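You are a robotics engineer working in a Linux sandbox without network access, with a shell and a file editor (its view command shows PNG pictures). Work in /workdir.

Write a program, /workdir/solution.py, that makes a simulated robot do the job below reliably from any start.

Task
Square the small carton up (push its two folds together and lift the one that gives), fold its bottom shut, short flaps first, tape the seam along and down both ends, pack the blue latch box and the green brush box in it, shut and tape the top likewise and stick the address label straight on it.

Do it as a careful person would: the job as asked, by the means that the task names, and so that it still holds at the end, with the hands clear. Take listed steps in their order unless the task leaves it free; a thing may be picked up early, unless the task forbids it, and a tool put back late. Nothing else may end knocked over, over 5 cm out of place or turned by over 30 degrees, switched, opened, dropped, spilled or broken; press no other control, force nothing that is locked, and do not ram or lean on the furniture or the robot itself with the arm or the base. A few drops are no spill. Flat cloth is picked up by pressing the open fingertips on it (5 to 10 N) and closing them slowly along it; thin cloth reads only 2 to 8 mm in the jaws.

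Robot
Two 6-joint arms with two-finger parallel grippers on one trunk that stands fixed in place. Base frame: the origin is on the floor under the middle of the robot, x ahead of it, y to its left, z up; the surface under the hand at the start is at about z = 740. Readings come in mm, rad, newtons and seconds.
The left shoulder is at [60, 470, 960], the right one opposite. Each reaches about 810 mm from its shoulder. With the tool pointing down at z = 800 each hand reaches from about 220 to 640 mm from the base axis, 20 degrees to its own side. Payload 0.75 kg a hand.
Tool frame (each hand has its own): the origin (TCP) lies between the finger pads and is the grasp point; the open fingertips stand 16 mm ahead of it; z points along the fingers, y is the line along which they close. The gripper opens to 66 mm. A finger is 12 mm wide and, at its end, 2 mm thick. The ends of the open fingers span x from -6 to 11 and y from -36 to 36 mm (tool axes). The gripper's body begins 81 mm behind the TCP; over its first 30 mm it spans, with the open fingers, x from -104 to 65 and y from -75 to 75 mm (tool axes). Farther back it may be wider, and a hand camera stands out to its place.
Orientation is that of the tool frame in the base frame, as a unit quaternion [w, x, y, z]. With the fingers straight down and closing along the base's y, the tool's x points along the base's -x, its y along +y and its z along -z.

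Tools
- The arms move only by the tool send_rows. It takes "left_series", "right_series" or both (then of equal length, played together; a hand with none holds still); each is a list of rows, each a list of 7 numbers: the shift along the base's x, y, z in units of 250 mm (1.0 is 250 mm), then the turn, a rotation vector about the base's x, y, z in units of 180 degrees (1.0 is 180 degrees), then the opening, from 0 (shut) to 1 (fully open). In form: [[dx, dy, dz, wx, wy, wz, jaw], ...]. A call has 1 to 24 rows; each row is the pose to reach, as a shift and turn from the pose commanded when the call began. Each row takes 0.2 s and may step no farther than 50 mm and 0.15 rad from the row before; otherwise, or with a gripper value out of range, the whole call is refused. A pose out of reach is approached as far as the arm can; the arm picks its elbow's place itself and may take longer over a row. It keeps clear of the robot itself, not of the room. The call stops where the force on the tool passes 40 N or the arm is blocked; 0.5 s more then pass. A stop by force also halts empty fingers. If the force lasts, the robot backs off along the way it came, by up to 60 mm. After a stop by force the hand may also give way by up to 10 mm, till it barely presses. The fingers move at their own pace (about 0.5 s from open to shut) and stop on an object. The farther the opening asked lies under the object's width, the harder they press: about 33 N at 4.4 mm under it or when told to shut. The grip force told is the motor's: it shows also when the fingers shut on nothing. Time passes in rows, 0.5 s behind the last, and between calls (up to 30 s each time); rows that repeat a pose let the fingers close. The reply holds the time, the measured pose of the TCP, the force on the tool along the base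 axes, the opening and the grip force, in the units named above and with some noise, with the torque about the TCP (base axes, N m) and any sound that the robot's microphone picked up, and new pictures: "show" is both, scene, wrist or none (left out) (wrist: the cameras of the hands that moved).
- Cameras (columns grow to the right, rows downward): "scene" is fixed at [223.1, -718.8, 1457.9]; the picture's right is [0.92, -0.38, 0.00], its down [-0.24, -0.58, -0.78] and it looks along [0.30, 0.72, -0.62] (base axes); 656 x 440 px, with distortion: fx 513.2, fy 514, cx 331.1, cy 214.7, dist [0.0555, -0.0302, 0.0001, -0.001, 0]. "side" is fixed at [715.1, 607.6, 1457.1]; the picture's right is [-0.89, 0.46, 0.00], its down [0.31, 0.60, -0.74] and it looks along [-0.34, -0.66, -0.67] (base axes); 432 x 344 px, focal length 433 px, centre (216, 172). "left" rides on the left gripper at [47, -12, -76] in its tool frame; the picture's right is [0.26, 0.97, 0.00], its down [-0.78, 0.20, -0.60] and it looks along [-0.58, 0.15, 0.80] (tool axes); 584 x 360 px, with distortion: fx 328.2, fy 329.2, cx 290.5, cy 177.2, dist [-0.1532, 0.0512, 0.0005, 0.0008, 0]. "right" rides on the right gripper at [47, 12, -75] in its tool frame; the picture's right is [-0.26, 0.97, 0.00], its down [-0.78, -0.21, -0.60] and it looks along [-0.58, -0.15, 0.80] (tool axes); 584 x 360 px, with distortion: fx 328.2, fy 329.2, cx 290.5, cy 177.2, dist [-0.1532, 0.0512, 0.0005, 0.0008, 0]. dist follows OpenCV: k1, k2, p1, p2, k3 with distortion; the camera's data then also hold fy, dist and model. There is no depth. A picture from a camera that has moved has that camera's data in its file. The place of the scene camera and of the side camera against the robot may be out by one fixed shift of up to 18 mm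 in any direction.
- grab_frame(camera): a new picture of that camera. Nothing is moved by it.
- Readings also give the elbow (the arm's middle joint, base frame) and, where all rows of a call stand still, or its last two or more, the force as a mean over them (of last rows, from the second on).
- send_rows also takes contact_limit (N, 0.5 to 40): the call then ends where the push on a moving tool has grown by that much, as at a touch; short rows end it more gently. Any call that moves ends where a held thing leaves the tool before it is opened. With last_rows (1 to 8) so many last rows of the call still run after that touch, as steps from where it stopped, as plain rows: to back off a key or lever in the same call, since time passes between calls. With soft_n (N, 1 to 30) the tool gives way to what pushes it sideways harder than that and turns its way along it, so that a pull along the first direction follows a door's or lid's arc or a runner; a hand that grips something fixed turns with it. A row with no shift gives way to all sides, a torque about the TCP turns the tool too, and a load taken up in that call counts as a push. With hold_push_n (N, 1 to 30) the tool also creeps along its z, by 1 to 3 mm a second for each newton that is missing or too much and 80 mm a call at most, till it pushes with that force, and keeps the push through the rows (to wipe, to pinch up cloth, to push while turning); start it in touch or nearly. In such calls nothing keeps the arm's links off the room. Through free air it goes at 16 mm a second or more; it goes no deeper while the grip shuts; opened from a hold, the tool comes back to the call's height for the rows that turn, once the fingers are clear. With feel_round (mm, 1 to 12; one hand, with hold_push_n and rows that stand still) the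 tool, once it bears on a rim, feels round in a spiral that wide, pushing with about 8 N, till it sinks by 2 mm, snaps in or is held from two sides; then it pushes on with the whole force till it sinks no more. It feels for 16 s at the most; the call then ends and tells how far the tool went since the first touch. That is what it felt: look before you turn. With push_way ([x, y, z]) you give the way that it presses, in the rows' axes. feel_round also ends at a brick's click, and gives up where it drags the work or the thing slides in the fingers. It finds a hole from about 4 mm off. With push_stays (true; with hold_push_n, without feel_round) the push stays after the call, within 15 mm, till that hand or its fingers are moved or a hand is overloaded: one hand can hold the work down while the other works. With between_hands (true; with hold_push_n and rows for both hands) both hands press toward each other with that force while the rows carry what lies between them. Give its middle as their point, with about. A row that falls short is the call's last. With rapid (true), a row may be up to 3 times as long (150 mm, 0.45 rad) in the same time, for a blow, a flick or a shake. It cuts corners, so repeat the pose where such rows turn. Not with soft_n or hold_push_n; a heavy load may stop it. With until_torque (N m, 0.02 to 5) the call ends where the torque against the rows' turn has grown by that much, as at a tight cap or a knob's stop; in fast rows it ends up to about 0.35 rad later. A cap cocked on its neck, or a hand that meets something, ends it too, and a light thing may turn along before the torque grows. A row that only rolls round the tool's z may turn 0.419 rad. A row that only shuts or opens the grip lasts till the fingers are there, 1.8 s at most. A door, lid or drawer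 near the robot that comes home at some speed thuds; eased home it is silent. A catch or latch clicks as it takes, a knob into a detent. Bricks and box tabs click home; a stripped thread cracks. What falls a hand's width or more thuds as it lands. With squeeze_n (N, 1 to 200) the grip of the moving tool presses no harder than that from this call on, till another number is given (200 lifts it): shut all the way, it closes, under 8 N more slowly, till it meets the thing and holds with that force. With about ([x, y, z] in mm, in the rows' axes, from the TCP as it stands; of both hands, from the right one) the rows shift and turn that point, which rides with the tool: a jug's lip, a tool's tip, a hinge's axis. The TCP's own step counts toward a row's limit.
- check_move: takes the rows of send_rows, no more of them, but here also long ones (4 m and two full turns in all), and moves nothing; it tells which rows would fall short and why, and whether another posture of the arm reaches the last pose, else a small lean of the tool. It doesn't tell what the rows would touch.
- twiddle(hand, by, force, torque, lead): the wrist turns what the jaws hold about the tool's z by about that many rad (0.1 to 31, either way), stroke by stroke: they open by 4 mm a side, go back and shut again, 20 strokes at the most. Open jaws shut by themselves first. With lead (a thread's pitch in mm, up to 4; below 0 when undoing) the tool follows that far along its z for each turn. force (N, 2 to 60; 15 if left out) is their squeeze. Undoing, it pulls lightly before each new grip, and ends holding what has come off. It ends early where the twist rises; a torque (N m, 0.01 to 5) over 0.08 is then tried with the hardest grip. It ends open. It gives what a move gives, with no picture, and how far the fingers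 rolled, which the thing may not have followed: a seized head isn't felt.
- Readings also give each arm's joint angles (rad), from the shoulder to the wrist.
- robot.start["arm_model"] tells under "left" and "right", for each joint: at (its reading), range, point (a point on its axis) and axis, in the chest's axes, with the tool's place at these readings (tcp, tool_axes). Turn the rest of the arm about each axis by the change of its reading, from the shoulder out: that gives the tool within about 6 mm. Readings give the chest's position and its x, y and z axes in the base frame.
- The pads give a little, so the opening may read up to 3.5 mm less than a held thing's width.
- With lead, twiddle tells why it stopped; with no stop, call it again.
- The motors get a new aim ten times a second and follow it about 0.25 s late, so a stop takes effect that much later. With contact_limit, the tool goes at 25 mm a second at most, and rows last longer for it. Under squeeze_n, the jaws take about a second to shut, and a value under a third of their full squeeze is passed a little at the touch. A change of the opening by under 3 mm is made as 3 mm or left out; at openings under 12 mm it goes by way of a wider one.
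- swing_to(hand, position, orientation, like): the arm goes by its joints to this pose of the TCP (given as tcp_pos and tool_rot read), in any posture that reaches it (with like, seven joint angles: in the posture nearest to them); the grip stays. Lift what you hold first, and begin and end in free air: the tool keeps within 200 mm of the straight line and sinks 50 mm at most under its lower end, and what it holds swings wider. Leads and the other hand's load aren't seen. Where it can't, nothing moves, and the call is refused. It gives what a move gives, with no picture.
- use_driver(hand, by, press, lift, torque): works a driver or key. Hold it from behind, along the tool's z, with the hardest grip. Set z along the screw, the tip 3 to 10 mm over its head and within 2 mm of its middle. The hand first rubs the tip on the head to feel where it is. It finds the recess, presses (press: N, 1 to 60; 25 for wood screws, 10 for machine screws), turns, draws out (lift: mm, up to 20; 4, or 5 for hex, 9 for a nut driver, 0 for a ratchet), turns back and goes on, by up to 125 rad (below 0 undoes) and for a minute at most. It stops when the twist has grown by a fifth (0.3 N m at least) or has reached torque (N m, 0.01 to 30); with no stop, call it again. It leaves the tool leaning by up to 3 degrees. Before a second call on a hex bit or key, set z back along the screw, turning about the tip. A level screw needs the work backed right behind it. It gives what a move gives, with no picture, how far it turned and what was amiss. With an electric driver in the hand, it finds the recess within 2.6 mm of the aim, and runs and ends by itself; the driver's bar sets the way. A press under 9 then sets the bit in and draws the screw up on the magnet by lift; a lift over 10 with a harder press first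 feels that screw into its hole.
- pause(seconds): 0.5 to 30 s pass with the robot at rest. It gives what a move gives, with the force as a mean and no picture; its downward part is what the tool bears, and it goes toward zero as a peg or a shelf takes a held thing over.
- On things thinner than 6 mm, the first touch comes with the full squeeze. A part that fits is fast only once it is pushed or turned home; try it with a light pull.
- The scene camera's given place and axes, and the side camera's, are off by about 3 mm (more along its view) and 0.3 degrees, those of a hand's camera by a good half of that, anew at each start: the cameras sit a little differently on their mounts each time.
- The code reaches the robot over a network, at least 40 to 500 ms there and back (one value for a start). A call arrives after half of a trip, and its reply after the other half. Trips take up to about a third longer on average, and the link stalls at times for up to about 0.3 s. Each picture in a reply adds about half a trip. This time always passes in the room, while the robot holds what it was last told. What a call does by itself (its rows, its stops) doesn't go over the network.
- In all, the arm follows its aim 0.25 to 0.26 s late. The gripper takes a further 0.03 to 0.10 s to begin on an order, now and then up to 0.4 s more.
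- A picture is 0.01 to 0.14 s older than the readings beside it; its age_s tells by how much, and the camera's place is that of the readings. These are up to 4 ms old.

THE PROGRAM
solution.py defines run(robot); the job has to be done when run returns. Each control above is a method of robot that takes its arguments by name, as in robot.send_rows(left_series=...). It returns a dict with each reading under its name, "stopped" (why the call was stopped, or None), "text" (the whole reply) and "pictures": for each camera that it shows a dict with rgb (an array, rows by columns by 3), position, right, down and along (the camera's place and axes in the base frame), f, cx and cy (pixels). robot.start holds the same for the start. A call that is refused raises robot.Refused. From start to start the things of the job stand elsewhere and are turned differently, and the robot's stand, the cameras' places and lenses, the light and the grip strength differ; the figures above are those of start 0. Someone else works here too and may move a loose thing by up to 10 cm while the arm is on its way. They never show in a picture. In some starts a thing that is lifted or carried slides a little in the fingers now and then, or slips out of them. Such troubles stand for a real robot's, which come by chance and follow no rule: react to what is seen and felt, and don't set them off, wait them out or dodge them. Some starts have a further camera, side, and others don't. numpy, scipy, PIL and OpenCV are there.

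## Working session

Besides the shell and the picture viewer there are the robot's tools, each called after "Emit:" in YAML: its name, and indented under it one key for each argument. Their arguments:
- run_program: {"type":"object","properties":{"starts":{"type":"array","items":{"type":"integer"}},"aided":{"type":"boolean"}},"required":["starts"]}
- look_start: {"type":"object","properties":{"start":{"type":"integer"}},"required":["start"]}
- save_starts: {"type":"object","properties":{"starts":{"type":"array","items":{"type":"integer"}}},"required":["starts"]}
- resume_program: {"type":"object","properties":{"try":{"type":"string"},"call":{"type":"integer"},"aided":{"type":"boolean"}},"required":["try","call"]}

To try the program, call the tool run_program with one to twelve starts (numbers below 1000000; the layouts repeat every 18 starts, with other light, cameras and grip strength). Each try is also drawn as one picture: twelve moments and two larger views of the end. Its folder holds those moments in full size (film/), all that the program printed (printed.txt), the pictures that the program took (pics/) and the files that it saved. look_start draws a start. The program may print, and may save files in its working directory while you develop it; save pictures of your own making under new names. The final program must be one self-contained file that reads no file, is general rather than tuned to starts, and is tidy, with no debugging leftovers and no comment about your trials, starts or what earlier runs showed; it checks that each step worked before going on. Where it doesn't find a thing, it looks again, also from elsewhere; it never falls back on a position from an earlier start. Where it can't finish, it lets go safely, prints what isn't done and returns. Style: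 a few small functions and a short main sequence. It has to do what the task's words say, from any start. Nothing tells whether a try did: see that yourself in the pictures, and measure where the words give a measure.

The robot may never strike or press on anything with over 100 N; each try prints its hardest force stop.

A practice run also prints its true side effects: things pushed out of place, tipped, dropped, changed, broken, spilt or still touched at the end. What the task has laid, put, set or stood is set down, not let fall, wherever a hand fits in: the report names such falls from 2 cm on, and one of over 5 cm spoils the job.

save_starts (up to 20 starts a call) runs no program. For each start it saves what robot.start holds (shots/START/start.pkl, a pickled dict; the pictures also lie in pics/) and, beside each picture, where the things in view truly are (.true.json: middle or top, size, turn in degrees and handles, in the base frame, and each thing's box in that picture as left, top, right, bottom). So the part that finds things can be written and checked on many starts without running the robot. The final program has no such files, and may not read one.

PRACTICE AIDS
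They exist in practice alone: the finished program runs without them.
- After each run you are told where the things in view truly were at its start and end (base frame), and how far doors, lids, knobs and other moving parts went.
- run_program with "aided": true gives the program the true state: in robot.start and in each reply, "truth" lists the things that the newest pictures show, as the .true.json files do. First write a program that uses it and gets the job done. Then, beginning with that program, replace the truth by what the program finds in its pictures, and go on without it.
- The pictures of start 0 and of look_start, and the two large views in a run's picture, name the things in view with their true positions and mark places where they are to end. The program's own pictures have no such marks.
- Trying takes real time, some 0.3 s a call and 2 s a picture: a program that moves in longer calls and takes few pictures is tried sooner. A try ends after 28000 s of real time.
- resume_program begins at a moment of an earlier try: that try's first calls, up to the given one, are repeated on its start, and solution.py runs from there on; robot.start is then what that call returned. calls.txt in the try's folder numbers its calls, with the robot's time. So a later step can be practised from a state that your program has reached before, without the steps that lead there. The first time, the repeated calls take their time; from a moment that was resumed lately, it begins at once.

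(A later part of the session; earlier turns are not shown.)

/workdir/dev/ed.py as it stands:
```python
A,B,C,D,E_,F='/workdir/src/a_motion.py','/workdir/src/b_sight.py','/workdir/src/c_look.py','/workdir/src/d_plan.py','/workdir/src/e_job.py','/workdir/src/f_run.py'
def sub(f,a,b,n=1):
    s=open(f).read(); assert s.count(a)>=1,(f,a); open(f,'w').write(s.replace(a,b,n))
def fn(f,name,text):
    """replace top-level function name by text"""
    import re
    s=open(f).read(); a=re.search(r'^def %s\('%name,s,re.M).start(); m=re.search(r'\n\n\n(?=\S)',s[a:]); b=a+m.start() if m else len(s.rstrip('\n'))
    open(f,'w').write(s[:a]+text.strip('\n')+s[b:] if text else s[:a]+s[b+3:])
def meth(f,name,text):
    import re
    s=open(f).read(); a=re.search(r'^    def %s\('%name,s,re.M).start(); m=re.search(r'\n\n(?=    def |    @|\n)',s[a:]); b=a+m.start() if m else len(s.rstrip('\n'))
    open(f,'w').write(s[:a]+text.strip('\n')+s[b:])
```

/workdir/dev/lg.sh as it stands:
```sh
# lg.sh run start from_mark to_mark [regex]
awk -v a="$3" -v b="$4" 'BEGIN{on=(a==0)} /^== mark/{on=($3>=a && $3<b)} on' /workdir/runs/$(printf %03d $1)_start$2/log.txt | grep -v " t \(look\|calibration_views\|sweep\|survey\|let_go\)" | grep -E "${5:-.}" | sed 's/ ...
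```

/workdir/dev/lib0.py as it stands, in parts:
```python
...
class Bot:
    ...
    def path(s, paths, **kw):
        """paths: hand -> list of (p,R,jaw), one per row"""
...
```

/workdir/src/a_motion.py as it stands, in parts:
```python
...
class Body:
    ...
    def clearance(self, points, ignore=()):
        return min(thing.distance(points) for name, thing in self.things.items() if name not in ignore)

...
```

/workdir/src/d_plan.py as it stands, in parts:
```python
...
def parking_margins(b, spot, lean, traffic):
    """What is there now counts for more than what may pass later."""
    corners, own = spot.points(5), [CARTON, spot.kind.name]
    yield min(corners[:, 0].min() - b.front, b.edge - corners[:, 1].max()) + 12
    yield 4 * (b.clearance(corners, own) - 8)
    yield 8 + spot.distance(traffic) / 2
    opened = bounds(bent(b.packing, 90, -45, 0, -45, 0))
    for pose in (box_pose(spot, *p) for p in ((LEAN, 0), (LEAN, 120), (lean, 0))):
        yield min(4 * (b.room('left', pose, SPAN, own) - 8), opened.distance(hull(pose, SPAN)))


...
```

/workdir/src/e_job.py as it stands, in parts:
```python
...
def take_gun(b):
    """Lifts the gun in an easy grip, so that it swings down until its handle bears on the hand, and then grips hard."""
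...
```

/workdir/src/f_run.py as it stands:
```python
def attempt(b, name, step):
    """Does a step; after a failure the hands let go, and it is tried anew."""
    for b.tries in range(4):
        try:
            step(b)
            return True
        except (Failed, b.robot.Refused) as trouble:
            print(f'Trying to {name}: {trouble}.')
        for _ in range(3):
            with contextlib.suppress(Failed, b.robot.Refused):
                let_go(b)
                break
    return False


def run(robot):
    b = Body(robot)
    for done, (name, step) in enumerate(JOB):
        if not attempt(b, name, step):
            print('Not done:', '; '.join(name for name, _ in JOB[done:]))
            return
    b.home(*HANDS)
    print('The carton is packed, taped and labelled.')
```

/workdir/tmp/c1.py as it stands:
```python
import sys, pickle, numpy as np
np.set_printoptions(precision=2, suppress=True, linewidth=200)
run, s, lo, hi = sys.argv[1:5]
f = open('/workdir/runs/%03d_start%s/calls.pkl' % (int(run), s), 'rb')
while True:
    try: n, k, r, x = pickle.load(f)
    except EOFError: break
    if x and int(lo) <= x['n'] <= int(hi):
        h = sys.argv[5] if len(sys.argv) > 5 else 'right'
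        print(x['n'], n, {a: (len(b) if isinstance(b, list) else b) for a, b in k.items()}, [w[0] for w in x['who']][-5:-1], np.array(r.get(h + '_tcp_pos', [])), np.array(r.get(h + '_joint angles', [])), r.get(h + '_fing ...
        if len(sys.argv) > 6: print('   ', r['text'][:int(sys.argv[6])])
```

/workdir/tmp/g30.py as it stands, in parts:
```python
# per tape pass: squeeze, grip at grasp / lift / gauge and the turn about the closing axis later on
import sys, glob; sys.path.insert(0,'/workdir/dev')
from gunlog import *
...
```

View /workdir/tmp/a.png

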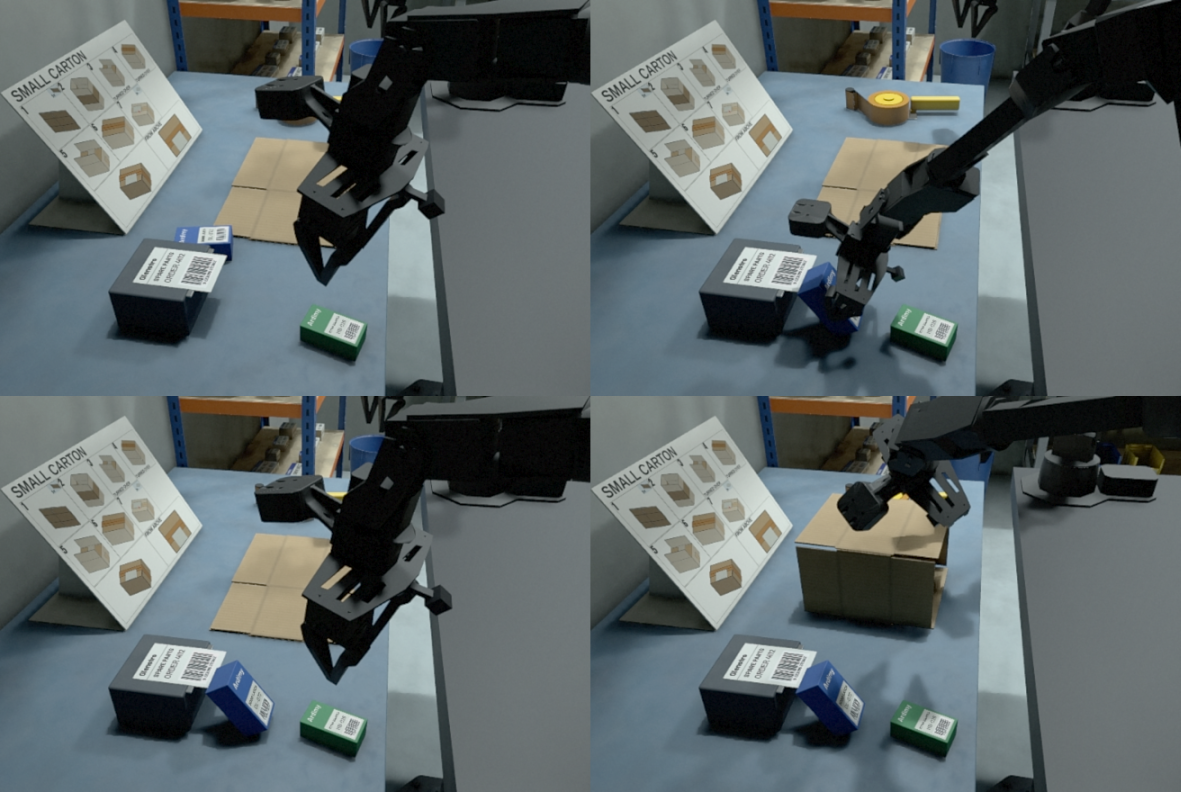

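```bash
cd /workdir && python3 - <<'EOF'
import sys; sys.path.insert(0,'/workdir/dev')
from ed import *
sub(D,"yield 4 * (b.clearance(corners, own) - 8)","yield 4 * (min(b.clearance(corners + up * Z, own) for up in (0, 35, 70)) - 8)")
EOF
grep -h "tape gun has slipped" runs/05[3-9]_start*/log.txt | wc -l; grep -c "take_gun.* g2[123] " runs/05[3-9]_start*/log.txt | awk -F: '{s+=$2} END {print s/4}'; grep -B1 "tape gun has slipped" runs/05[3-9]_start*/log.txt | grep STOP | cut -c6-60
W=135 bash dev/lg.sh 59 84 6 7 | awk '/#389 STOP/{p=1} p' | grep -v "False\|let_go" | head -40
```

```text
15
143
053_start34/log.txt-  #219 STOP row 5 (right hand): the
058_start87/log.txt-  #426 STOP row 10 (right hand): th
059_start84/log.txt-  #389 STOP row 10 (right hand): th
  #389 STOP row 10 (right hand): the held thing left the tool; the commanded pose is now th
FAILED the tape gun has slipped out of the right hand
   SEE carton guess (374 -99 141) -> [ 376.2 -100.1  141.9] [87.1 86.5 89.9 82.3 87.9] True 0.92 2653 w88 b[96 93 90 90] c(382 -92 866)
VAR [7 0]
#401 1105s t tape:1801 L(309 370 998) e(-1 0 -2) F(0 -2 2) g66 w88 b[96 93 90 90] c(382 -92 866) h142
   SEE tape gun guess (561 -616 9) -> [ 558.8 -610.3   11.4]  True 0.97 1316 (true [422.0 -585.0 769.0] 11.0 0)
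   SEE tape gun guess (489 -460 36) -> [ 497.1 -467.2   33.7]  True 0.73 595 (true [422.0 -585.0 769.0] 11.0 0)
   SEE tape gun guess (513 -556 18) -> [ 525.2 -582.6   11.2]  True 0.81 539 (true [422.0 -585.0 769.0] 11.0 0)
   SEE tape gun guess (537 -544 18) -> [ 552.8 -574.9   11.9]  True 0.86 679 (true [422.0 -585.0 769.0] 11.0 0)
   SEE tape gun guess (554 -615 9) -> [ 558.1 -612.6   11. ]  True 0.98 1743 (true [422.0 -585.0 769.0] 11.0 0)
   SEE tape gun guess (398 -471 144) -> [ 390.7 -467.4  146.3]  True 0.73 826 (true [422.0 -585.0 769.0] 11.0 0)
   SEE tape gun guess (494 -471 36) -> [ 498.6 -469.3   32.9]  True 0.77 882 (true [422.0 -585.0 769.0] 11.0 0)
   SEE tape gun guess (518 -555 18) -> [ 518.9 -549.1   20.6]  True 0.83 833 (true [422.0 -585.0 769.0] 11.0 0)
   SEE tape gun guess (542 -543 18) -> [ 552.8 -567.    14. ]  True 0.73 812 (true [422.0 -585.0 769.0] 11.0 0)
   SEE tape gun guess (558 -613 11) -> [ 556.5 -614.4   10.3]  True 0.98 539 (true [422.0 -585.0 769.0] 11.0 0)
#416 1185s t approach:825 R(453 -601 895) e(-2 0 -4) F(1 0 -1) g65 w88 b[? 93 ? ?] c(382 -92 866) h142
   SEE tape gun guess (557 -614 10) -> [ 557.9 -613.8   11. ]  True 0.99 581 (true [422.0 -585.0 769.0] 11.0 0)
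#419 1190s m take_gun:1645 R(364 -619 812) e(-4 0 -1) F(-2 2 -1) g65 w88 b[? 93 ? ?] c(381 -92 866) h142
#422 1195s m take_gun:1647 R(366 -617 755) e(-2 2 -3) F(-3 1 -1) g65 w88 b[? 93 ? ?] c(381 -92 866) h142
#423 1199s g take_gun:1648 R(368 -617 756) e(0 2 -2) F(0 0 1) g22 w88 b[? 93 ? ?] c(381 -92 866) h142
#424 1201s g take_gun:1649 R(368 -617 756) e(0 2 -2) F(0 0 0) g22 w88 b[? 93 ? ?] c(381 -92 866) h142
#426 1208s m take_gun:1654 R(368 -619 938) e(0 0 0) F(2 0 -6) g22 w88 b[? 93 ? ?] c(381 -92 866) h142
#427 1209s g take_gun:1655 R(368 -619 938) e(0 0 0) F(1 0 -5) g22 w88 b[? 93 ? ?] c(381 -92 866) h142
#430 1222s t gauge_gun:1672 R(566 -223 1133) e(-1 1 -4) F(9 2 1) g22 w88 b[96 93 90 90] c(382 -92 866) h142
   GAUGE tcp [-199.2   31.    -8.5] rot [-0.   3.4 -0. ]
#435 1242s t tape:1804 L(368 -94 1001) e(0 0 -4) F(-1 2 -1) g66 w88 b[96 93 90 90] c(382 -92 866) h142
#438 1247s m hold_down:1718 L(368 -91 932) e(0 2 -4) F(-1 5 -3) g66 w88 b[96 93 90 90] c(382 -92 866) h142
#439 1249s m hold_down:1719 L(365 -96 919) e(-3 -2 -1) F(-4 4 16) g33 w88 b[96 93 90 90] c(382 -92 866) h142
#440 1254s m roll:1711 R(626 -286 959) e(-1 0 -3) F(2 0 -5) g22 w88 b[96 93 90 90] c(382 -92 866) h142
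  #444 STOP row 4 (right hand): the force on the tool passed its limit at 40 N (the reading
  #445 STOP row 4 (right hand): the force on the tool passed its limit at 40 N (the reading
  #446 STOP row 9 (right hand): the force on the tool passed its limit at 40 N (the reading
FAILED an arm is blocked
#453 1285s m put_back:1686 R(616 -276 961) e(1 -1 14) F(1 0 -2) g22 w88 b[96 ? 90 90] c(378 -87 866) h141
  #454 STOP row 4 (right hand): the force on the tool passed its limit at 40 N (the reading
#460 1320s t put_back:1687 R(378 -593 931) e(-1 0 -3) F(-2 0 -7) g22 w? b[? 93 90 ?] c(367 -81 866) h141
#461 1326s m put_back:1688 R(381 -593 781) e(2 0 2) F(-1 0 -1) g22 w88 b[? 93 90 ?] c(367 -80 866) h141
#462 1328s m put_back:1690 R(379 -592 759) e(-1 1 1) F(-3 1 0) g22 w? b[? 93 90 ?] c(367 -80 866) h141
#463 1330s g put_back:1691 R(379 -592 759) e(0 1 1) F(-2 2 1) g66 w? b[? 93 90 ?] c(367 -80 866) h141
#464 1332s m put_back:1693 R(365 -596 845) e(1 0 -2) F(1 -2 -3) g66 w88 b[? 93 90 ?] c(367 -80 866) h141
```

```bash
cd /workdir && W=135 bash dev/lg.sh 59 85 6 7 | awk '/#342 STOP/{p=1} p' | grep -v "False\|let_go\|SEE carton" | head -30; python3 tmp/c1.py 59 84 441 446 right | cut -c1-170;  python3 tmp/c1.py 59 85 388 392 right | cut -c1-170
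```

```text
  #342 STOP row 4 (right hand): the held thing left the tool; the commanded pose is now the
  #342 heard: thud
FAILED the tape gun has slipped out of the right hand
VAR [4 1]
#355 988s t tape:1801 L(309 370 1001) e(-1 0 1) F(0 0 2) g66 w87 b[96 95 90 90] c(374 -97 866) h137
   SEE tape gun guess (537 -368 153) -> [ 505.2 -413.8  167.4]  True 0.65 343 (true [639.0 -499.0 767.0] -171.0 176)
   SEE tape gun guess (489 -536 -180) -> [ 500.5 -570.3 -170.4]  True 0.80 448 (true [639.0 -499.0 767.0] -171.0 176)
   SEE tape gun guess (513 -452 171) -> [ 511.4 -462.8  170.9]  True 0.71 287 (true [639.0 -499.0 767.0] -171.0 176)
   SEE tape gun guess (525 -367 153) -> [ 504.7 -420.6  169.8]  True 0.67 945 (true [639.0 -499.0 767.0] -171.0 176)
   SEE tape gun guess (489 -535 -180) -> [ 505.8 -573.5 -169.9]  True 0.83 1253 (true [639.0 -499.0 767.0] -171.0 176)
   SEE tape gun guess (489 -499 171) -> [ 505.1 -573.2  189.9]  True 0.83 1260 (true [639.0 -499.0 767.0] -171.0 176)
   SEE tape gun guess (505 -573 190) -> [ 504.3 -573.1  189.2]  True 0.86 504 (true [639.0 -499.0 767.0] -171.0 176)
FAILED the tape gun has fallen out of reach
VAR [7 0]
#378 1075s t tape:1801 L(310 371 1000) e(0 0 0) F(-2 0 -2) g66 w87 b[96 95 90 90] c(374 -97 866) h137
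  #390 STOP row 8 (right hand): the arm was blocked (hand on something outside); the comman
  #391 STOP row 8 (right hand): the arm was blocked (hand on something outside); the comman
  #392 STOP row 15 (right hand): the arm was blocked (hand on something outside); the comma
FAILED an arm is blocked
441 send_rows {'right_series': 4} ['start_tape', 'trim', 'play', 'send'] [ 634.9 -295.8  978.6] [ 0.    1.06  0.    0.44  1.06  1.68 -0.48] 21.8 32.1 None
442 send_rows {'right_series': 4} ['start_tape', 'trim', 'play', 'send'] [ 634.6 -295.2  977.3] [ 0.    1.07  0.    0.42  1.07  1.69 -0.47] 21.8 32.5 None
443 send_rows {'right_series': 4} ['start_tape', 'trim', 'play', 'send'] [ 634.5 -296.2  976. ] [ 0.    1.09  0.    0.4   1.07  1.7  -0.46] 21.8 32.6 None
444 send_rows {'right_series': 10} ['g', 'move', 'play', 'send'] [ 627.5 -288.7  919.5] [ 0.01  1.12  0.    0.53  1.07  1.66 -0.52] 21.8 32.7 stopped in row 4 (right hand
445 send_rows {'right_series': 10} ['g', 'move', 'play', 'send'] [ 625.4 -290.6  910.9] [ 0.01  1.13  0.    0.55  1.07  1.66 -0.52] 21.8 32.1 stopped in row 4 (right hand
446 send_rows {'right_series': 18} ['g', 'move', 'play', 'send'] [ 626.2 -285.4  923.3] [ 0.02  1.11  0.    0.55  1.09  1.66 -0.51] 21.8 32.3 stopped in row 9 (right hand
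388 send_rows {'right_series': 10} ['g', 'travel', 'play', 'send'] [ 582.8 -696.1 1029. ] [-0.54  0.36  0.    1.33  0.48  0.9   1.73] 65.9 0.1 None
389 grab_frame {'camera': 'right'} ['right_gun', 'find_gun', 'look', 'snap'] [] [] None None None
390 send_rows {'right_series': 9} ['g', 'travel', 'play', 'send'] [ 591.7 -683.  1035.4] [-0.55  0.36  0.    1.36  0.66  0.89  1.8 ] 65.9 0.0 stopped in row 8 (right hand
391 send_rows {'right_series': 10} ['g', 'travel', 'play', 'send'] [ 593.2 -683.1 1036.9] [-0.55  0.37  0.    1.34  0.68  0.9   1.81] 65.9 0.1 stopped in row 8 (right han
392 send_rows {'right_series': 17} ['g', 'travel', 'play', 'send'] [ 592.4 -683.6 1035.4] [-0.55  0.37  0.    1.35  0.67  0.9   1.8 ] 65.9 0.1 stopped in row 15 (right ha
```

```bash
cd /workdir; wc -l src/*.py; cat src/e_job.py
```

```text
  439 src/a_motion.py
  276 src/b_sight.py
  198 src/c_look.py
  347 src/d_plan.py
  671 src/e_job.py
   23 src/f_run.py
 1954 total
# ---------------------------------------------------------------- the boxes

def take_box(b, kind):
    """Lifts a box with the left hand; gives it headed as it is held, and the hand's lean."""
    def hover(box):
        grips.append(plan_grip(b, box))
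        return hover_pose(*grips[-1])

    grips = []
    if b.tries:
        locate(b, ['left'], b.found[kind.name])
    check(b.found[CARTON].kind is LYING or b.things[CARTON].distance(b.found[kind.name].centre) > 0, f'the {kind.name} is out of reach')
    box = approach(b, 'left', b.found[kind.name], hover)
    planned, lean = grips[-1]
    box = box.to((*box.centre[:2], nearest(box.heading, planned.heading)))
    b.move({'left': box_pose(box, lean, 35)}, 20)
    b.trim('left')
    b.move({'left': box_pose(box, lean)}, 12)
    check(2 * box.half[2] - 6 < b.grip('left', 0) < 2 * box.half[1] + 3, f'the {kind.name} is not in the fingers')
    note(b, box)
    b.take_up('left', kind.name)
    b.shift({'left': 60 * Z}, 15)
    return box, lean


def set_box(b, lean, height, spot, cant=0.):
    """Lowers the box from a height onto a spot, lets go of it and comes up again."""
    def over(up):
        return {'left': box_pose(spot, lean, up, cant)}

    arm = b.left
    b.travel(over(height))
    b.move(over(0.6 * height))
    b.trim('left')
    b.move(over(12), 15)
    b.move(over(-1), 4)
    check(arm.gap > 2 * spot.half[2] - 6 and arm.miss[2] < 20, f'the {spot.kind.name} has not got to its place')
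    b.release('left', (arm.gap + 7) / SPAN)
    b.move(over(25), 8)
    b.move(over(height), 20)
    note(b, spot)


def park(b, box, lean):
    set_box(b, lean, 70, plan_parking(b, box, lean))


def make_room(b):
    """Chooses where to work, and moves the boxes out of the way."""
    b.work, b.packing = plan_work(b)
    traffic = traffic_of(b)
    for kind in sorted(SEATS, key=lambda kind: -b.found[kind.name].centre[1]):
        if min(parking_margins(b, *plan_grip(b, b.found[kind.name]), traffic)) < 12:
            park(b, *take_box(b, kind))
    b.home('left')


def packed(b, kind):
    """Looks into the carton; gives the box if it lies there."""
    carton, colour = b.found[CARTON], kind.colours.split('/')[0]
    inside = kind._replace(colours=colour + ' table white/tan orange', shape=lambda: kind.shape() + 2 * BOARD * Z)
    spot = seat(carton, kind)[0]
    views = look(b, ['left'], spot.centre, 330)
    box, seen = recognise(views, made(inside, spot.place))
    if seen and agreement(views, colour + '/tan', solids_of(box))[0] > 0.6 and carton.distance(box.points()) < 0:
        return box
    return None


def centre_box(b, box, kind):
    """Slides a packed box along the floor to the middle, out of the way of the short flaps."""
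    def over(along, up):
        return {'left': box_pose(spot.block((along, aside, 0), spot.half), LEAN, up, cant)}

    spot, cant = seat(b.found[CARTON], kind)
    off, aside = np.clip(spot.local(box.centre)[:2], (-20, -4), (20, 4))
    jaw = (2 * spot.half[1] + 12) / SPAN
    b.travel(over(off / 2, 185), {'left': jaw})
    b.move(over(off / 2, 110))
    b.trim('left')
    b.move(over(off / 2, 2), 12)
    b.grip('left', 0)
    b.move(over(-off / 2, 2), 3)
    b.grip('left', jaw)
    b.move(over(-off / 2, 185), 15)


def pack(b, kind):
    carton = b.found[CARTON]
    b.home('right')
    if not (b.tries and packed(b, kind)):
        box, lean = take_box(b, kind)
        if lean != LEAN:
            park(b, box, lean)
            box, lean = take_box(b, kind)
        set_box(b, lean, 185, *seat(carton, kind))
    for _ in range(3):
        box = packed(b, kind)
        check(box, f'the {kind.name} does not lie in the carton')
        if np.abs(carton.local(box.points())[:, 0]).max() < 54:
            break
        centre_box(b, box, kind)
    b.things.pop(kind.name, None)


# ---------------------------------------------------------------- squaring the carton up

def drag(b):
    """Slides and turns the flat carton under the right fingertips to where both hands can work on it."""
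    def pressing(there, up=9):
        return tip(there.at(75, 0, up), tilt(bearing(carton.centre - SHOULDER['right']) + there.heading - carton.heading, 0))

    for enough in (12, 10, 8, 6, 3, 0):
        carton = locate(b, ['right'], b.found[CARTON])
        margin = min(squaring_margins(b, carton))
        if carton.angles[0] > RISEN or margin > enough:
            return carton
        goal, reachable = plan_squaring(b, carton)
        if margin > reachable - 16 + enough:
            return carton
        way = [pressing(there) for there in plan_sliding(b, carton, goal)]
        b.travel({'right': pressing(carton, 50)})
        b.move({'right': way[0]}, 8, push={'right': -9 * Z})
        for leg in zip(way, way[1:]):
            lag = 9 * flat(bearing(leg[1][0] - leg[0][0]))
            b.move({'right': [moved(pose, lag) for pose in leg]}, 8)
        b.shift({'right': 40 * Z}, 10, push={'right': 0 * Z})
        note(b, goal)
    raise Failed('the carton does not slide to where the hands can square it up')


def keep_level(b, level, finger=FOLD_FINGER, within=0.7):
    for _ in range(3):
        off = level - b.right.where(finger)[2]
        if abs(off) > within:
            b.shift({'right': 0.9 * off * Z}, 5)


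def raise_fold(b, carton, higher):
    """Pushes the two folds together and lifts the one that gives, until the walls stand. False if it does not give."""
    def both(angle, out=0., up=0., left=0.):
        return {'left': stop_pose(carton, out, left), 'right': fold_pose(carton, angle, out, up)}

    def pushing(force, down=4):
        return {'left': force * carton.along - down * Z, 'right': -force * carton.along}

    start = carton.angles[0] if carton.angles[0] > RISEN else 2
    b.travel(both(start, 14, 70, 80), {'left': 0, 'right': 1})
    b.move(both(start, 12, 8, 15))
    b.trim(*HANDS)
    if start == 2:
        b.move(both(0, 12, -BOARD), 5, push={'left': -4 * Z, 'right': -8 * Z})
        level = b.right.where(FOLD_FINGER)[2] + 8.7 + higher
        b.move(both(2, 6, level - TABLE - 8.7), 5, push=pushing(0))
        keep_level(b, level)
        b.shift({h: 6 * SIDE[h] * carton.along for h in HANDS}, 4, push=pushing(8))
        keep_level(b, level)
        b.shift({h: 0 * Z for h in HANDS}, push=pushing(20))
        keep_level(b, level)
        b.move(both(13), 4)
    else:
        b.move(both(start, 12, -8), 8)
        b.move(both(start, 0, -8), 4, push=pushing(4))
    for angle in range(30, 91, 15):
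        if angle > start + 5:
            b.move(both(angle, 0, -4), 8, push=pushing(6))
        if angle == 45 and np.linalg.norm(b.right.where(FOLD_FINGER) - b.left.where()) > 362:
            b.move(both(2, 2, 0), 8, push=pushing(4))
            b.move(both(2, 20, 30, 30), push=pushing(0, 0))
            return False
    return True


def bend_walls(b, carton):
    """Pushes the walls past square and holds them down there, so that they spring back to square."""
    b.move({'right': fold_pose(carton, 90, 0, -4, 10)}, 8, push={'right': -14 * Z - 2 * carton.along})
    b.shift({'left': 40 * Z - 30 * carton.along}, push={'left': 0 * Z})
    note(b, bent(carton, 90))
    b.home('left')
    b.move({'right': [fold_pose(carton, angle, lean=8) for angle in (100, 110, 120)]}, 8, push={'right': -10 * Z})
    b.move({'right': bend_pose(carton, 122, -33)}, 4, push={'right': -12 * Z})
    low = bend_pose(carton, 135, -40)
    b.move({'right': low}, 5, push={'right': -8 * Z})
    keep_level(b, (low[0] + low[1] @ TOP_FINGER)[2], TOP_FINGER, 2)
    b.wait(6)
    b.move({'right': [bend_pose(carton, *p) for p in ((120, -25), (105, 0), (90, 20, 20))]}, 6, push={'right': 0 * Z})
    b.shift({'right': 45 * Z})


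def square_up(b):
    for higher in (0, 2, -2, 4, -3.5, 1, 0):
        carton = drag(b)
        if raise_fold(b, carton, higher):
            bend_walls(b, carton)
            check(abs(locate(b, HANDS, bent(carton, 90)).angles[0] - 90) < 12, 'the carton does not stay square')
            return
        b.home('left')
    raise Failed('neither fold of the carton gives')


def carton_of(b):
    """The carton; after a failure it is looked for anew."""
    return locate(b, HANDS, b.found[CARTON]) if b.tries else b.found[CARTON]


def stand_up(b):
    """Takes the lying carton by a bottom flap and stands it on its top flaps."""
    carton = carton_of(b)
    if carton.kind is LYING:
        b.home('left')
        b.travel({'right': pinch_pose(carton, 100, 12)}, {'right': 1})
        b.trim('right')
        b.move({'right': [pinch_pose(carton, 8, 12), pinch_pose(carton)]}, 15)
        check(1 < b.grip('right', 0) < 6, 'the flap is not in the fingers')
        b.take_up('right', CARTON)
        lifted = moved(pinch_pose(carton), 50 * Z)
        high = vec(max(380, lifted[0][0] - 40), -160, 1035)
        b.move({'right': [lifted] + [(high, rot(-carton.along, pitch) @ lifted[1]) for pitch in (45, 90)]
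                + [hang_pose(b.work, up) for up in (110, 20)]}, 15)
        b.trim('right')
        b.move({'right': hang_pose(b.work, -1)}, 6)
        b.release('right', 0.6)
        note(b, bent(b.work, 90, 0, 0, 0, 0))
        b.shift({'right': 120 * Z})
    locate(b, HANDS, b.found[CARTON])


# ---------------------------------------------------------------- the flaps

def splay(b, place):
    """Pinches both long flaps, carries the carton to a place by them and bends them outward, out of the way."""
    def both(carton, *way):
        return {h: [splay_pose(carton, h, *p) for p in way] for h in HANDS}

    carton = carton_of(b)
    bend = -carton.angles[[1, 3]].mean()
    b.travel({h: splay_pose(carton, h, bend, 52) for h in HANDS}, {h: 0.9 for h in HANDS})
    b.trim(*HANDS)
    b.move(both(carton, (bend, 0)), 15)
    b.move(both(carton, *3 * [(bend, 0)]), jaws={h: 0 for h in HANDS})
    check(all(1 < arm.gap < 6 for arm in b.arm.values()), 'the long flaps are not in the fingers')
    b.move(both(carton, (0, 0), (0, 8)), 12)
    b.move(both(place, (0, 8), (0, 0)), 12)
    note(b, made(carton.kind, place.place, [90, -40, 0, -40, 0]))
    b.move(both(place, *((bend, 0) for bend in (15, 30, 45, 60, SPLAY))), 12)
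    b.wait(1)
    b.move(both(place, (60, 0), (42, 0)), 12)
    b.move(both(place, (42, 0), (42, 0)), jaws={h: 0.5 for h in HANDS})
    b.move(both(place, (42, 50), (15, 90)))
    carton = locate(b, HANDS, b.found[CARTON])
    check(max(carton.angles[[1, 3]]) < -22, 'the long flaps do not stay out')


def crease(b, carton, hand, skew=0.):
    """Pushes a short flap in and squeezes it against its wall, so that it stays in; the other hand keeps the carton square."""
    def push(speed, *points):
        b.move({hand: [crease_pose(carton, hand, *p) for p in points]}, speed, push={hand: -3.5 * Z})
        return b.arm[hand].miss[2] < 11

    b.move({hand: crease_pose(carton, hand, -22, 55)}, 20)
    push(10, (0, 55), (25, 48), (42, 28))
    for more in (1, 4, -3, 7):
        if b.left.jaw == 0:
            b.move({'left': hold_pose(carton, 0, -more * np.sign(skew))}, 3)
        if push(8, (46, 0), (44, -18)):
            break
        push(10, (42, 28))
    else:
        raise Failed('a short flap does not go in')
    check(push(10, (42, -26), (36, -37)) and b.grip(hand, 17 / SPAN) < 26, 'a short flap does not fold down')
    b.wait(2)
    b.move({hand: crease_pose(carton, hand, 59, -18)}, 6, {hand: 1}, {hand: 0 * Z})


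def fold_short_flaps(b, carton, place):
    """Slides the carton to a place by one short flap, if that still stands, and folds first the other and then that one."""
    skew = carton.angles[0] - 90
    b.travel({'left': hold_pose(carton, 60, skew)}, {'left': 1})
    if carton.angles[4] < 25:
        b.trim('left')
        b.move({'left': hold_pose(carton, 0, skew)}, 20)
        check(1 < b.grip('left', 0) < 6, 'the short flap is not in the fingers')
        b.move({'left': hold_pose(place, 0, skew)}, 8)
        carton = note(b, carton.to(place.place))
    b.travel({'right': crease_pose(carton, 'right', -22, 95)}, {'right': 1})
    crease(b, carton, 'right', skew)
    b.grip('left', 1)
    b.move({'left': [hold_pose(carton, 50), crease_pose(carton, 'left', -22, 95)]})
    crease(b, carton, 'left')
    b.move({h: [crease_pose(carton, h, *p) for p in ((52, 10), (25, 95))] for h in HANDS}, 15)


def fold_long_flaps(b):
    def both(*way):
        return {h: [push_pose(carton, h, *p) for p in way] for h in HANDS}

    carton = locate(b, HANDS, bent(b.found[CARTON], 90, -40, 92, -40, 92))
    check(min(carton.angles[[2, 4]]) > 70, 'a short flap has sprung up')
    b.travel({h: moved(push_pose(carton, h, -65, 70), 90 * Z + 30 * SIDE[h] * carton.across) for h in HANDS}, {h: 0 for h in HANDS})
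    b.trim(*HANDS)
    b.move(both((-68, 95), (-62, 60)), 20)
    b.move(both(*((bend, 55) for bend in range(-45, 46, 15))), 12)
    b.move(both(*((bend, 50) for bend in (60, 75, 90, 100))), 10)
    b.wait(1)
    b.move(both((60, 50), (35, 55), (10, 120)), 15)
    carton = locate(b, HANDS, bent(carton, 90, 52, 92, 52, 92))
    check(min(carton.angles[[1, 3]]) > 25, 'the long flaps do not fold in')


def shut(b):
    """Folds the short flaps in, then the long ones."""
    carton = carton_of(b)
    if min(carton.angles[[2, 4]]) < 70:
        fold_short_flaps(b, carton, b.work if carton.kind is INVERTED else upright(b.work))
    fold_long_flaps(b)


# ---------------------------------------------------------------- the tape

def free_side(b, poses):
    """The way round in which the right hand has more room at the fallen gun."""
    side, margin = best((1, -1), lambda side: (b.room('right', pose, SPAN, [GUN.name]) for pose in poses(side)), 50)
    check(margin > -5, 'the tape gun has fallen out of reach')
    return side


def topple_gun(b, gun):
    """Pinches the roll of the gun that stands on edge, and tips it over toward the side that it should lie on."""
    def pinching(side, angle=0., up=0.):
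        return swung((reel.mean(axis=0) + (40 + up) * Z, frame(-Z, side * face)), foot, rot(np.cross(face, Z), angle))

    reel = solids_of(gun)[0]
    face, foot = unit(reel[1] - reel[0]), vec(*reel[::2, :2].mean(axis=0), TABLE)
    side = free_side(b, lambda side: [pinching(side), pinching(side, 36)])
    b.travel({'right': pinching(side, 0, 70)}, {'right': 1})
    b.trim('right')
    b.move({'right': pinching(side)}, 10)
    check(b.grip('right', 0) > 40, 'the roll of tape is not in the fingers')
    b.move({'right': [pinching(side, angle) for angle in (12, 24, 36)]}, 8)
    b.grip('right', 1)
    b.move({'right': pinching(side, 36, 90)}, 10)


def turn_gun_over(b, gun):
    """Lifts the overturned gun by the end of its handle until it hangs, and lays it down the other way, at its place."""
    arm, home = b.right, b.fallen[GUN.name]
    side = free_side(b, lambda side: [handle_pose(gun, side), handle_pose(home, -side)])
    b.travel({'right': handle_pose(gun, side, 0, 70)}, {'right': 1})
    b.trim('right')
    b.move({'right': handle_pose(gun, side)}, 10)
    check(15 < b.grip('right', 0) < 27, 'the tape gun is not in the fingers')
    b.take_up('right', GUN.name)
    arm.load, arm.origin = grid((-50, 50), (-50, 50), [285]), handle_pose(home, -side)
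    b.move({'right': [handle_pose(gun, side, *p) for p in ((25, 10), (45, 30), (50, 70))] + [dangle_pose(gun, side)]}, 10)
    b.travel({'right': dangle_pose(home, -side)})
    b.move({'right': [handle_pose(home, -side, *p) for p in ((55, 60), (58, 0), (40, 0), (20, 0), (0, 0))]}, 8)
    b.release('right', 1)
    b.move({'right': handle_pose(home, -side, 0, 100)}, 15)
    note(b, home)


def right_gun(b):
    """Finds the fallen gun and gets it to lie as it should."""
    for _ in range(4):
        gun = find_gun(b)
        if gun.kind is GUN:
            return free_side(b, lambda _: [rest_pose(gun)])
        (turn_gun_over if gun.kind is OVERTURNED else topple_gun)(b, gun)
    raise Failed('the tape gun does not lie on its side again')


def take_gun(b):
    """Lifts the gun in an easy grip, so that it swings down until its handle bears on the hand, and then grips hard."""
    if GUN.name in b.fallen:
        right_gun(b)
    arm, gun = b.right, approach(b, 'right', b.found[GUN.name], lambda gun: rest_pose(gun, 140, 90))
    b.move({'right': rest_pose(gun, 55)}, 25)
    b.trim('right')
    b.move({'right': rest_pose(gun)}, 10)
    b.grip('right', 0, squeeze_n=14)
    check(17 < b.grip('right', 0) < 27, 'the tape gun is not in the fingers')
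    b.take_up('right', GUN.name)
    b.found[GUN.name] = b.fallen.pop(GUN.name, gun)
    arm.origin = rest_pose(b.found[GUN.name])
    hold_gun(b, GRIP)
    b.move({'right': rest_pose(gun, 180)}, 8)
    b.grip('right', 0, squeeze_n=200)


def hold_gun(b, grip):
    arm, b.grasp = b.right, grip
    arm.load, arm.mass, arm.point = ((points - grip[0]) @ grip[1] for points in (GUN_HULL, GUN_MASS, 0))
    arm.weight = GUN_WEIGHT


def gauge_gun(b, carton):
    """Holds the gun up at the carton's end, and has the left camera see along the seam how it sits in the hand."""
    def grip(x):
        return GRIP[0] + (x[0], 0, x[1]), rot(Y, x[2]) @ GRIP[1]

    def shape(x):
        return p + (solids - grip(x)[0]) @ grip(x)[1] @ R.T

    b.travel({'right': tape_pose(carton, -165, 45, 100)})
    solids, (p, R), target = held_gun(), b.right.pose, carton.at(-185, 0, TOP + 130)
    for aside in (-9, -14, -4):
        views = look(b, ['left'], target, 320, 68, aside + side_toward('left', target, -carton.along), 0)
        x = fit(views, HELD_GUN, shape, np.zeros(3), vec(6, 4, 2.5)) if views else None
        if views and np.greater(agreement(views, HELD_GUN, shape(x)), (0.5, 200)).all():
            return hold_gun(b, grip(x))
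    raise Failed('the tape gun does not sit in the hand as it should')


def put_back(b, hand):
    """Sets what a hand holds down where it belongs."""
    arm = b.arm[hand]
    name, origin = arm.holds, arm.origin
    b.shift({hand: 40 * Z}, 5, push={hand: 0 * Z})
    b.travel({hand: moved(origin, 175 * Z)})
    b.move({hand: moved(origin, 20 * Z)}, 8)
    arm.weight = 0
    b.move({hand: origin}, 5)
    b.release(hand, 1)
    note(b, b.found[name])
    b.move({hand: moved(origin, -90 * origin[1][:, 2])}, 20)


def tidy_gun(b):
    """If the gun has slipped out of the hand, takes it back to its place."""
    if GUN.name in b.fallen:
        take_gun(b)
        put_back(b, 'right')
        b.home('right')


def roll(b, carton, way, along=0., down=0., speed=4):
    """Takes the gun's roller through (along, up, pitch), pushing as hard as told or as the grip bears.
    Gives how far along and up it has got."""
    arm = b.right
    while abs(along) > 4 and abs(prying(way[-1][2], along, down, b.grasp)) > 46 * arm.squeeze:
        along *= 0.97
    poses = [tape_pose(carton, *p, flex(prying(p[2], along, down, b.grasp), arm.squeeze), b.grasp) for p in way]
    b.move({'right': poses}, speed, push={'right': along * carton.along - down * Z})
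    p, R = arm.pose
    axle = R @ b.grasp[1][2]
    return carton.local(p + rot(axle, flex(arm.torque @ axle, arm.squeeze)) @ R @ arm.point)[::2] - (0, TOP)


def hold_down(b, pose, jaw):
    b.move({'left': moved(pose, 15 * Z)}, 10)
    b.move({'left': pose}, 5, {'left': jaw}, {'left': -16 * Z})
    check(abs(b.left.miss[2]) < 7, 'the long flaps do not lie flat')


def start_tape(b, carton, skew):
    """Rolls the tape up the right-hand wall, until it is heard to unwind twice, and draws it onto the seam.
    The gun points at the wall as far as there is room, so that it can push hard."""
    wall, b.heard = end_of(carton, 'right', skew), ''
    pitch, _ = best((140, 130, 120, 110), lambda pitch: wall_margins(b, wall, pitch), 10)
    for force, down in ((6, 54), (7.5, 58), (9, 58)):
        roll(b, wall, [(-150, -down, pitch)], speed=15)
        b.trim('right')
        roll(b, wall, [(-124, -down, pitch)], force)
        b.wait(1)
        roll(b, wall, [(-124, -5, pitch)], force)
        if b.heard.count('rip') > 1:
            break
        roll(b, wall, [(-150, -8, pitch)])
    check(b.heard.count('rip') > 1, 'the tape does not stick')
    roll(b, wall, [(-124, -5, 110)], 3, speed=8)
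    roll(b, carton, [(-122, 10, 105), (-114, 18, 100), (-103, 17, 98)], 2)
    roll(b, carton, [(-94, 12, 98)], 1, 8)
    roll(b, carton, [(-50, 12, 100)], 2, 8, 5)


def draw_tape(b, carton):
    """Draws the tape along the seam and feels its way over the edge; gives how far along and up that edge is."""
    roll(b, carton, [(30, 12, 92)], 0, 8, 10)
    roll(b, carton, [(75, 12, 50)], 0, 7, 10)
    _, top = roll(b, carton, [(100, 12, 31)], 0, 5, 6)
    along, level = 108, 12
    while along < 160:
        drop = top - roll(b, carton, [(along, level, 31)], 0, 5)[1]
        if drop > 23:
            return along, top
        along, level = (along + 2, level - 5) if drop > 6 else (along + 5, level)
    raise Failed('the roller does not get over the edge')


def cut_tape(b, carton, along, top):
    """Rolls the tape down the left-hand wall, and tips the gun until its blade bears and the tape is heard to part."""
    b.heard = ''
    along, _ = roll(b, carton, [(along - 3, top - 24, 31)], -6)
    along, _ = roll(b, carton, [(along, top - 52, 31)], -6, 0, 5)
    for down in (43, 34, 49):
        roll(b, carton, [(along, top - down, 35)], -5, 0, 5)
        for pitch in (47, 54, 61, 68):
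            roll(b, carton, [(along, top - down, pitch)], -4, 0, 6)
            if b.heard.endswith('snap'):
                roll(b, carton, [(along + 10, top - down - 4, pitch), (along + 35, top - down, pitch)], speed=5)
                return
    raise Failed('the tape is not cut')


def tape_shows(b, hand, carton):
    """Whether a hand's camera sees tape, redder or glossier than card, from the seam's middle to well down that hand's end."""
    def tone(along, down, across):
        points = [carton.at(SIDE[hand] * along, across + a, TOP - down - d) for a, d in grid(range(-8, 9, 4), (-1, 0, 1))]
        pixels = view.project(np.array(points))
        return np.median(sample(tones, pixels, 1)) if sample(np.uint8(view.free), pixels).all() else np.nan

    target = carton.at(SIDE[hand] * LONG / 2, 0, 15)
    side = side_toward(hand, target, -SIDE[hand] * carton.along)
    spots = [(along, 0) for along in range(103, 0, -20)] + [(LONG / 2 + BOARD, down) for down in (15, 28)]
    for view in look(b, [hand], target, 260, 48, 0.75 * side):
        tones = cv2.blur(np.log(view.rgb) @ (1.25, -1, 0), (3, 3))
        if any(tone(*spot, 0) < (tone(*spot, -45) + tone(*spot, 45)) / 2 + 0.042 for spot in spots):
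            return False
    return True


def is_taped(b):
    carton = locate(b, HANDS, b.found[CARTON])
    return min(carton.angles[[1, 3]]) > 68 and all(tape_shows(b, hand, carton) for hand in HANDS)


def tape(b):
    """Tapes the seam along and down both ends, while the left hand holds the flaps down."""
    if b.tries and is_taped(b):
        return
    carton = b.found[CARTON]
    skew = np.clip(carton.angles[0] - 90, -2.5, 2.5)
    b.home('left')
    take_gun(b)
    gauge_gun(b, carton)
    b.travel({'left': roof_pose(carton, 85)}, {'left': 1})
    b.trim('left')
    hold_down(b, roof_pose(carton), 0.5)
    carton = note(b, bent(carton, 90, 90, 90, 90, 90))
    start_tape(b, carton, skew)
    b.shift({'left': 25 * Z}, 10, push={'left': 0 * Z})
    b.shift({'left': 30 * Z + 50 * carton.along + 40 * carton.across}, 25)
    b.travel({'left': side_pose(carton, 50, 30)}, {'left': 0})
    hold_down(b, side_pose(carton), 0)
    cut_tape(b, end_of(carton, 'left', skew), *draw_tape(b, carton))
    b.shift({'left': 25 * Z}, 10, push={'left': 0 * Z})
    b.shift({'left': 60 * Z + 130 * carton.across + 30 * carton.along}, 30, {'left': 1})
    b.home('left')
    put_back(b, 'right')
    check(is_taped(b), 'the tape does not run along the seam and down both ends')


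# ---------------------------------------------------------------- turning the carton over

def turn_over(b):
    """Clamps the carton between two opposite edges, turns it onto its bottom and carries it to where it is packed."""
    def both(*way):
        return {h: [clamp_pose(carton, h, *p) for p in way] for h in HANDS}

    def pressing(force, yaw=0):
        return {h: -SIDE[h] * force * flat(carton.heading - diagonal + yaw) for h in HANDS}

    carton, diagonal = carton_of(b), bearing((LONG / 2 + BOARD, WIDE / 2 + BOARD))
    if carton.kind is INVERTED:
        b.travel({h: clamp_pose(carton, h, 940, 0, 45, 60) for h in HANDS}, {h: 1 for h in HANDS})
        b.move(both((844, 0, 30, 45)), 20)
        b.trim(*HANDS)
        b.move(both((844, 0, 30, 2)), 6, push=pressing(14))
        b.move(both((870, 0, 30, 2)), 8)
        b.move(both((955, 0, 10), (955, 90, 0)), 11)
        b.move(both((955, 180, -10), (835, 180, -35, 2, -10)), 11, push=pressing(14, -10))
        b.move(both((812, 180, -35, 2, -10)), 5)
        b.move(both((814, 180, -35, 12, -10)), 6, push=pressing(0))
        b.move(both((816, 180, -35, 50, -10), (960, 180, -55, 60, -10)))
        carton = made(UPRIGHT, carton.place - (0, 0, 2 * diagonal + 10), [90, 0, 0, 0, 0])
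    carton = locate(b, HANDS, carton)
    b.home('left')
    b.travel({'right': carry_pose(carton, 70)}, {'right': 0.8})
    b.move({'right': carry_pose(carton)}, 15)
    check(1 < b.grip('right', 0) < 6, 'the flap is not in the fingers')
    way = [carry_pose(carton.to(place), 12) for place in np.linspace(carton.place, b.packing.place, 4)]
    b.move({'right': way + [carry_pose(b.packing)]}, 15)
    b.grip('right', 0.6)
    b.shift({'right': 70 * Z})
    locate(b, HANDS, carton.to(b.packing.place))


# ---------------------------------------------------------------- the label

def peel_label(b):
    """Pinches the label's free end and peels it off the feeder; gives the hand that has it."""
    hand, pitch = plan_label(b, b.found[LABEL.name])
    b.home(*HANDS)
    label = approach(b, hand, b.found[LABEL.name], lambda label: peel_pose(label, pitch, -45, 60), 0.7)
    b.move({hand: peel_pose(label, pitch, -30, 0)}, 15)
    b.trim(hand)
    b.move({hand: peel_pose(label, pitch, 0, -3)}, 10)
    b.move({hand: peel_pose(label, pitch, 0, 7)}, 3, {hand: 0.15})
    b.grip(hand, 0)
    b.take_up(hand, LABEL.name)
    b.move({hand: peel_pose(label, pitch, 10, 40)}, 5)
    b.move({hand: peel_pose(label, pitch, 20, 130)}, 8)
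    return hand


def stick_label(b):
    """Lays the label lengthwise on a top flap, free end first, and dabs it down with the other hand."""
    def dab(along):
        b.move({other: dab_pose(carton, hand, along, 18)}, 15)
        b.move({other: dab_pose(carton, hand, along)}, 4, push={other: -6 * Z})

    def lift():
        b.shift({other: 22 * Z}, 8, push={other: 0 * Z})

    carton, hand = carton_of(b), peel_label(b)
    other = OTHER[hand]
    b.travel({hand: lay_pose(carton, hand, 40, 120)})
    b.move({hand: lay_pose(carton, hand, 25, 65)}, 12)
    b.trim(hand)
    b.move({hand: [lay_pose(carton, hand, *p) for p in ((25, 50), (32, 35), (37, 20), (39, 7))]}, 5)
    b.travel({other: dab_pose(carton, hand, -35, 70)}, {other: 0})
    b.trim(other)
    for along in (-40, -15):
        dab(along)
        lift()
    dab(0)
    b.move({hand: lay_pose(carton, hand, 39, 9)}, 5)
    b.release(hand, 0.15)
    b.move({hand: [lay_pose(carton, hand, 50, 9), lay_pose(carton, hand, 75, 12)]}, 4)
    b.move({hand: lay_pose(carton, hand, 150, 60)}, 20)
    b.home(hand)
    for along in (25, 48):
        lift()
        dab(along)
    b.shift({other: 60 * Z}, 15, push={other: 0 * Z})
    label = locate(b, [other], made(STUCK, (*carton.at(0, 35 * SIDE[hand])[:2], carton.heading)))
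    b.home(other)
    check(abs(label.heading - carton.heading) < 8, 'the label is stuck on askew')


# ---------------------------------------------------------------- the job

def let_go(b):
    """Sets down what the hands hold and takes them clear."""
    for hand, arm in b.arm.items():
        if not arm.holds:
            b.release(hand, min(1, (arm.gap + 12) / SPAN))
            b.move({hand: moved(arm.goal, 50 * Z - 40 * arm.goal[1][:, 2])}, 15, push={hand: 0 * Z})
            b.home(hand)
    for hand, arm in b.arm.items():
        if arm.holds:
            put_back(b, hand)
            b.home(hand)


JOB = (('find the things', survey),
       ('make room', make_room),
       ('square the carton up', square_up),
       ('stand it on its head', stand_up),
       ('open the bottom out', lambda b: splay(b, b.work)),
       ('fold the bottom shut', shut),
       ('tape the bottom', tape),
       ('put the tape gun back', tidy_gun),
       ('turn the carton over', turn_over),
       ('open the top out', lambda b: splay(b, b.packing)),
       ('pack the blue box', lambda b: pack(b, BLUE)),
       ('pack the green box', lambda b: pack(b, GREEN)),
       ('fold the top shut', shut),
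       ('tape the top', tape),
       ('stick the label on', stick_label),
       ('put the tape gun back', tidy_gun))
```

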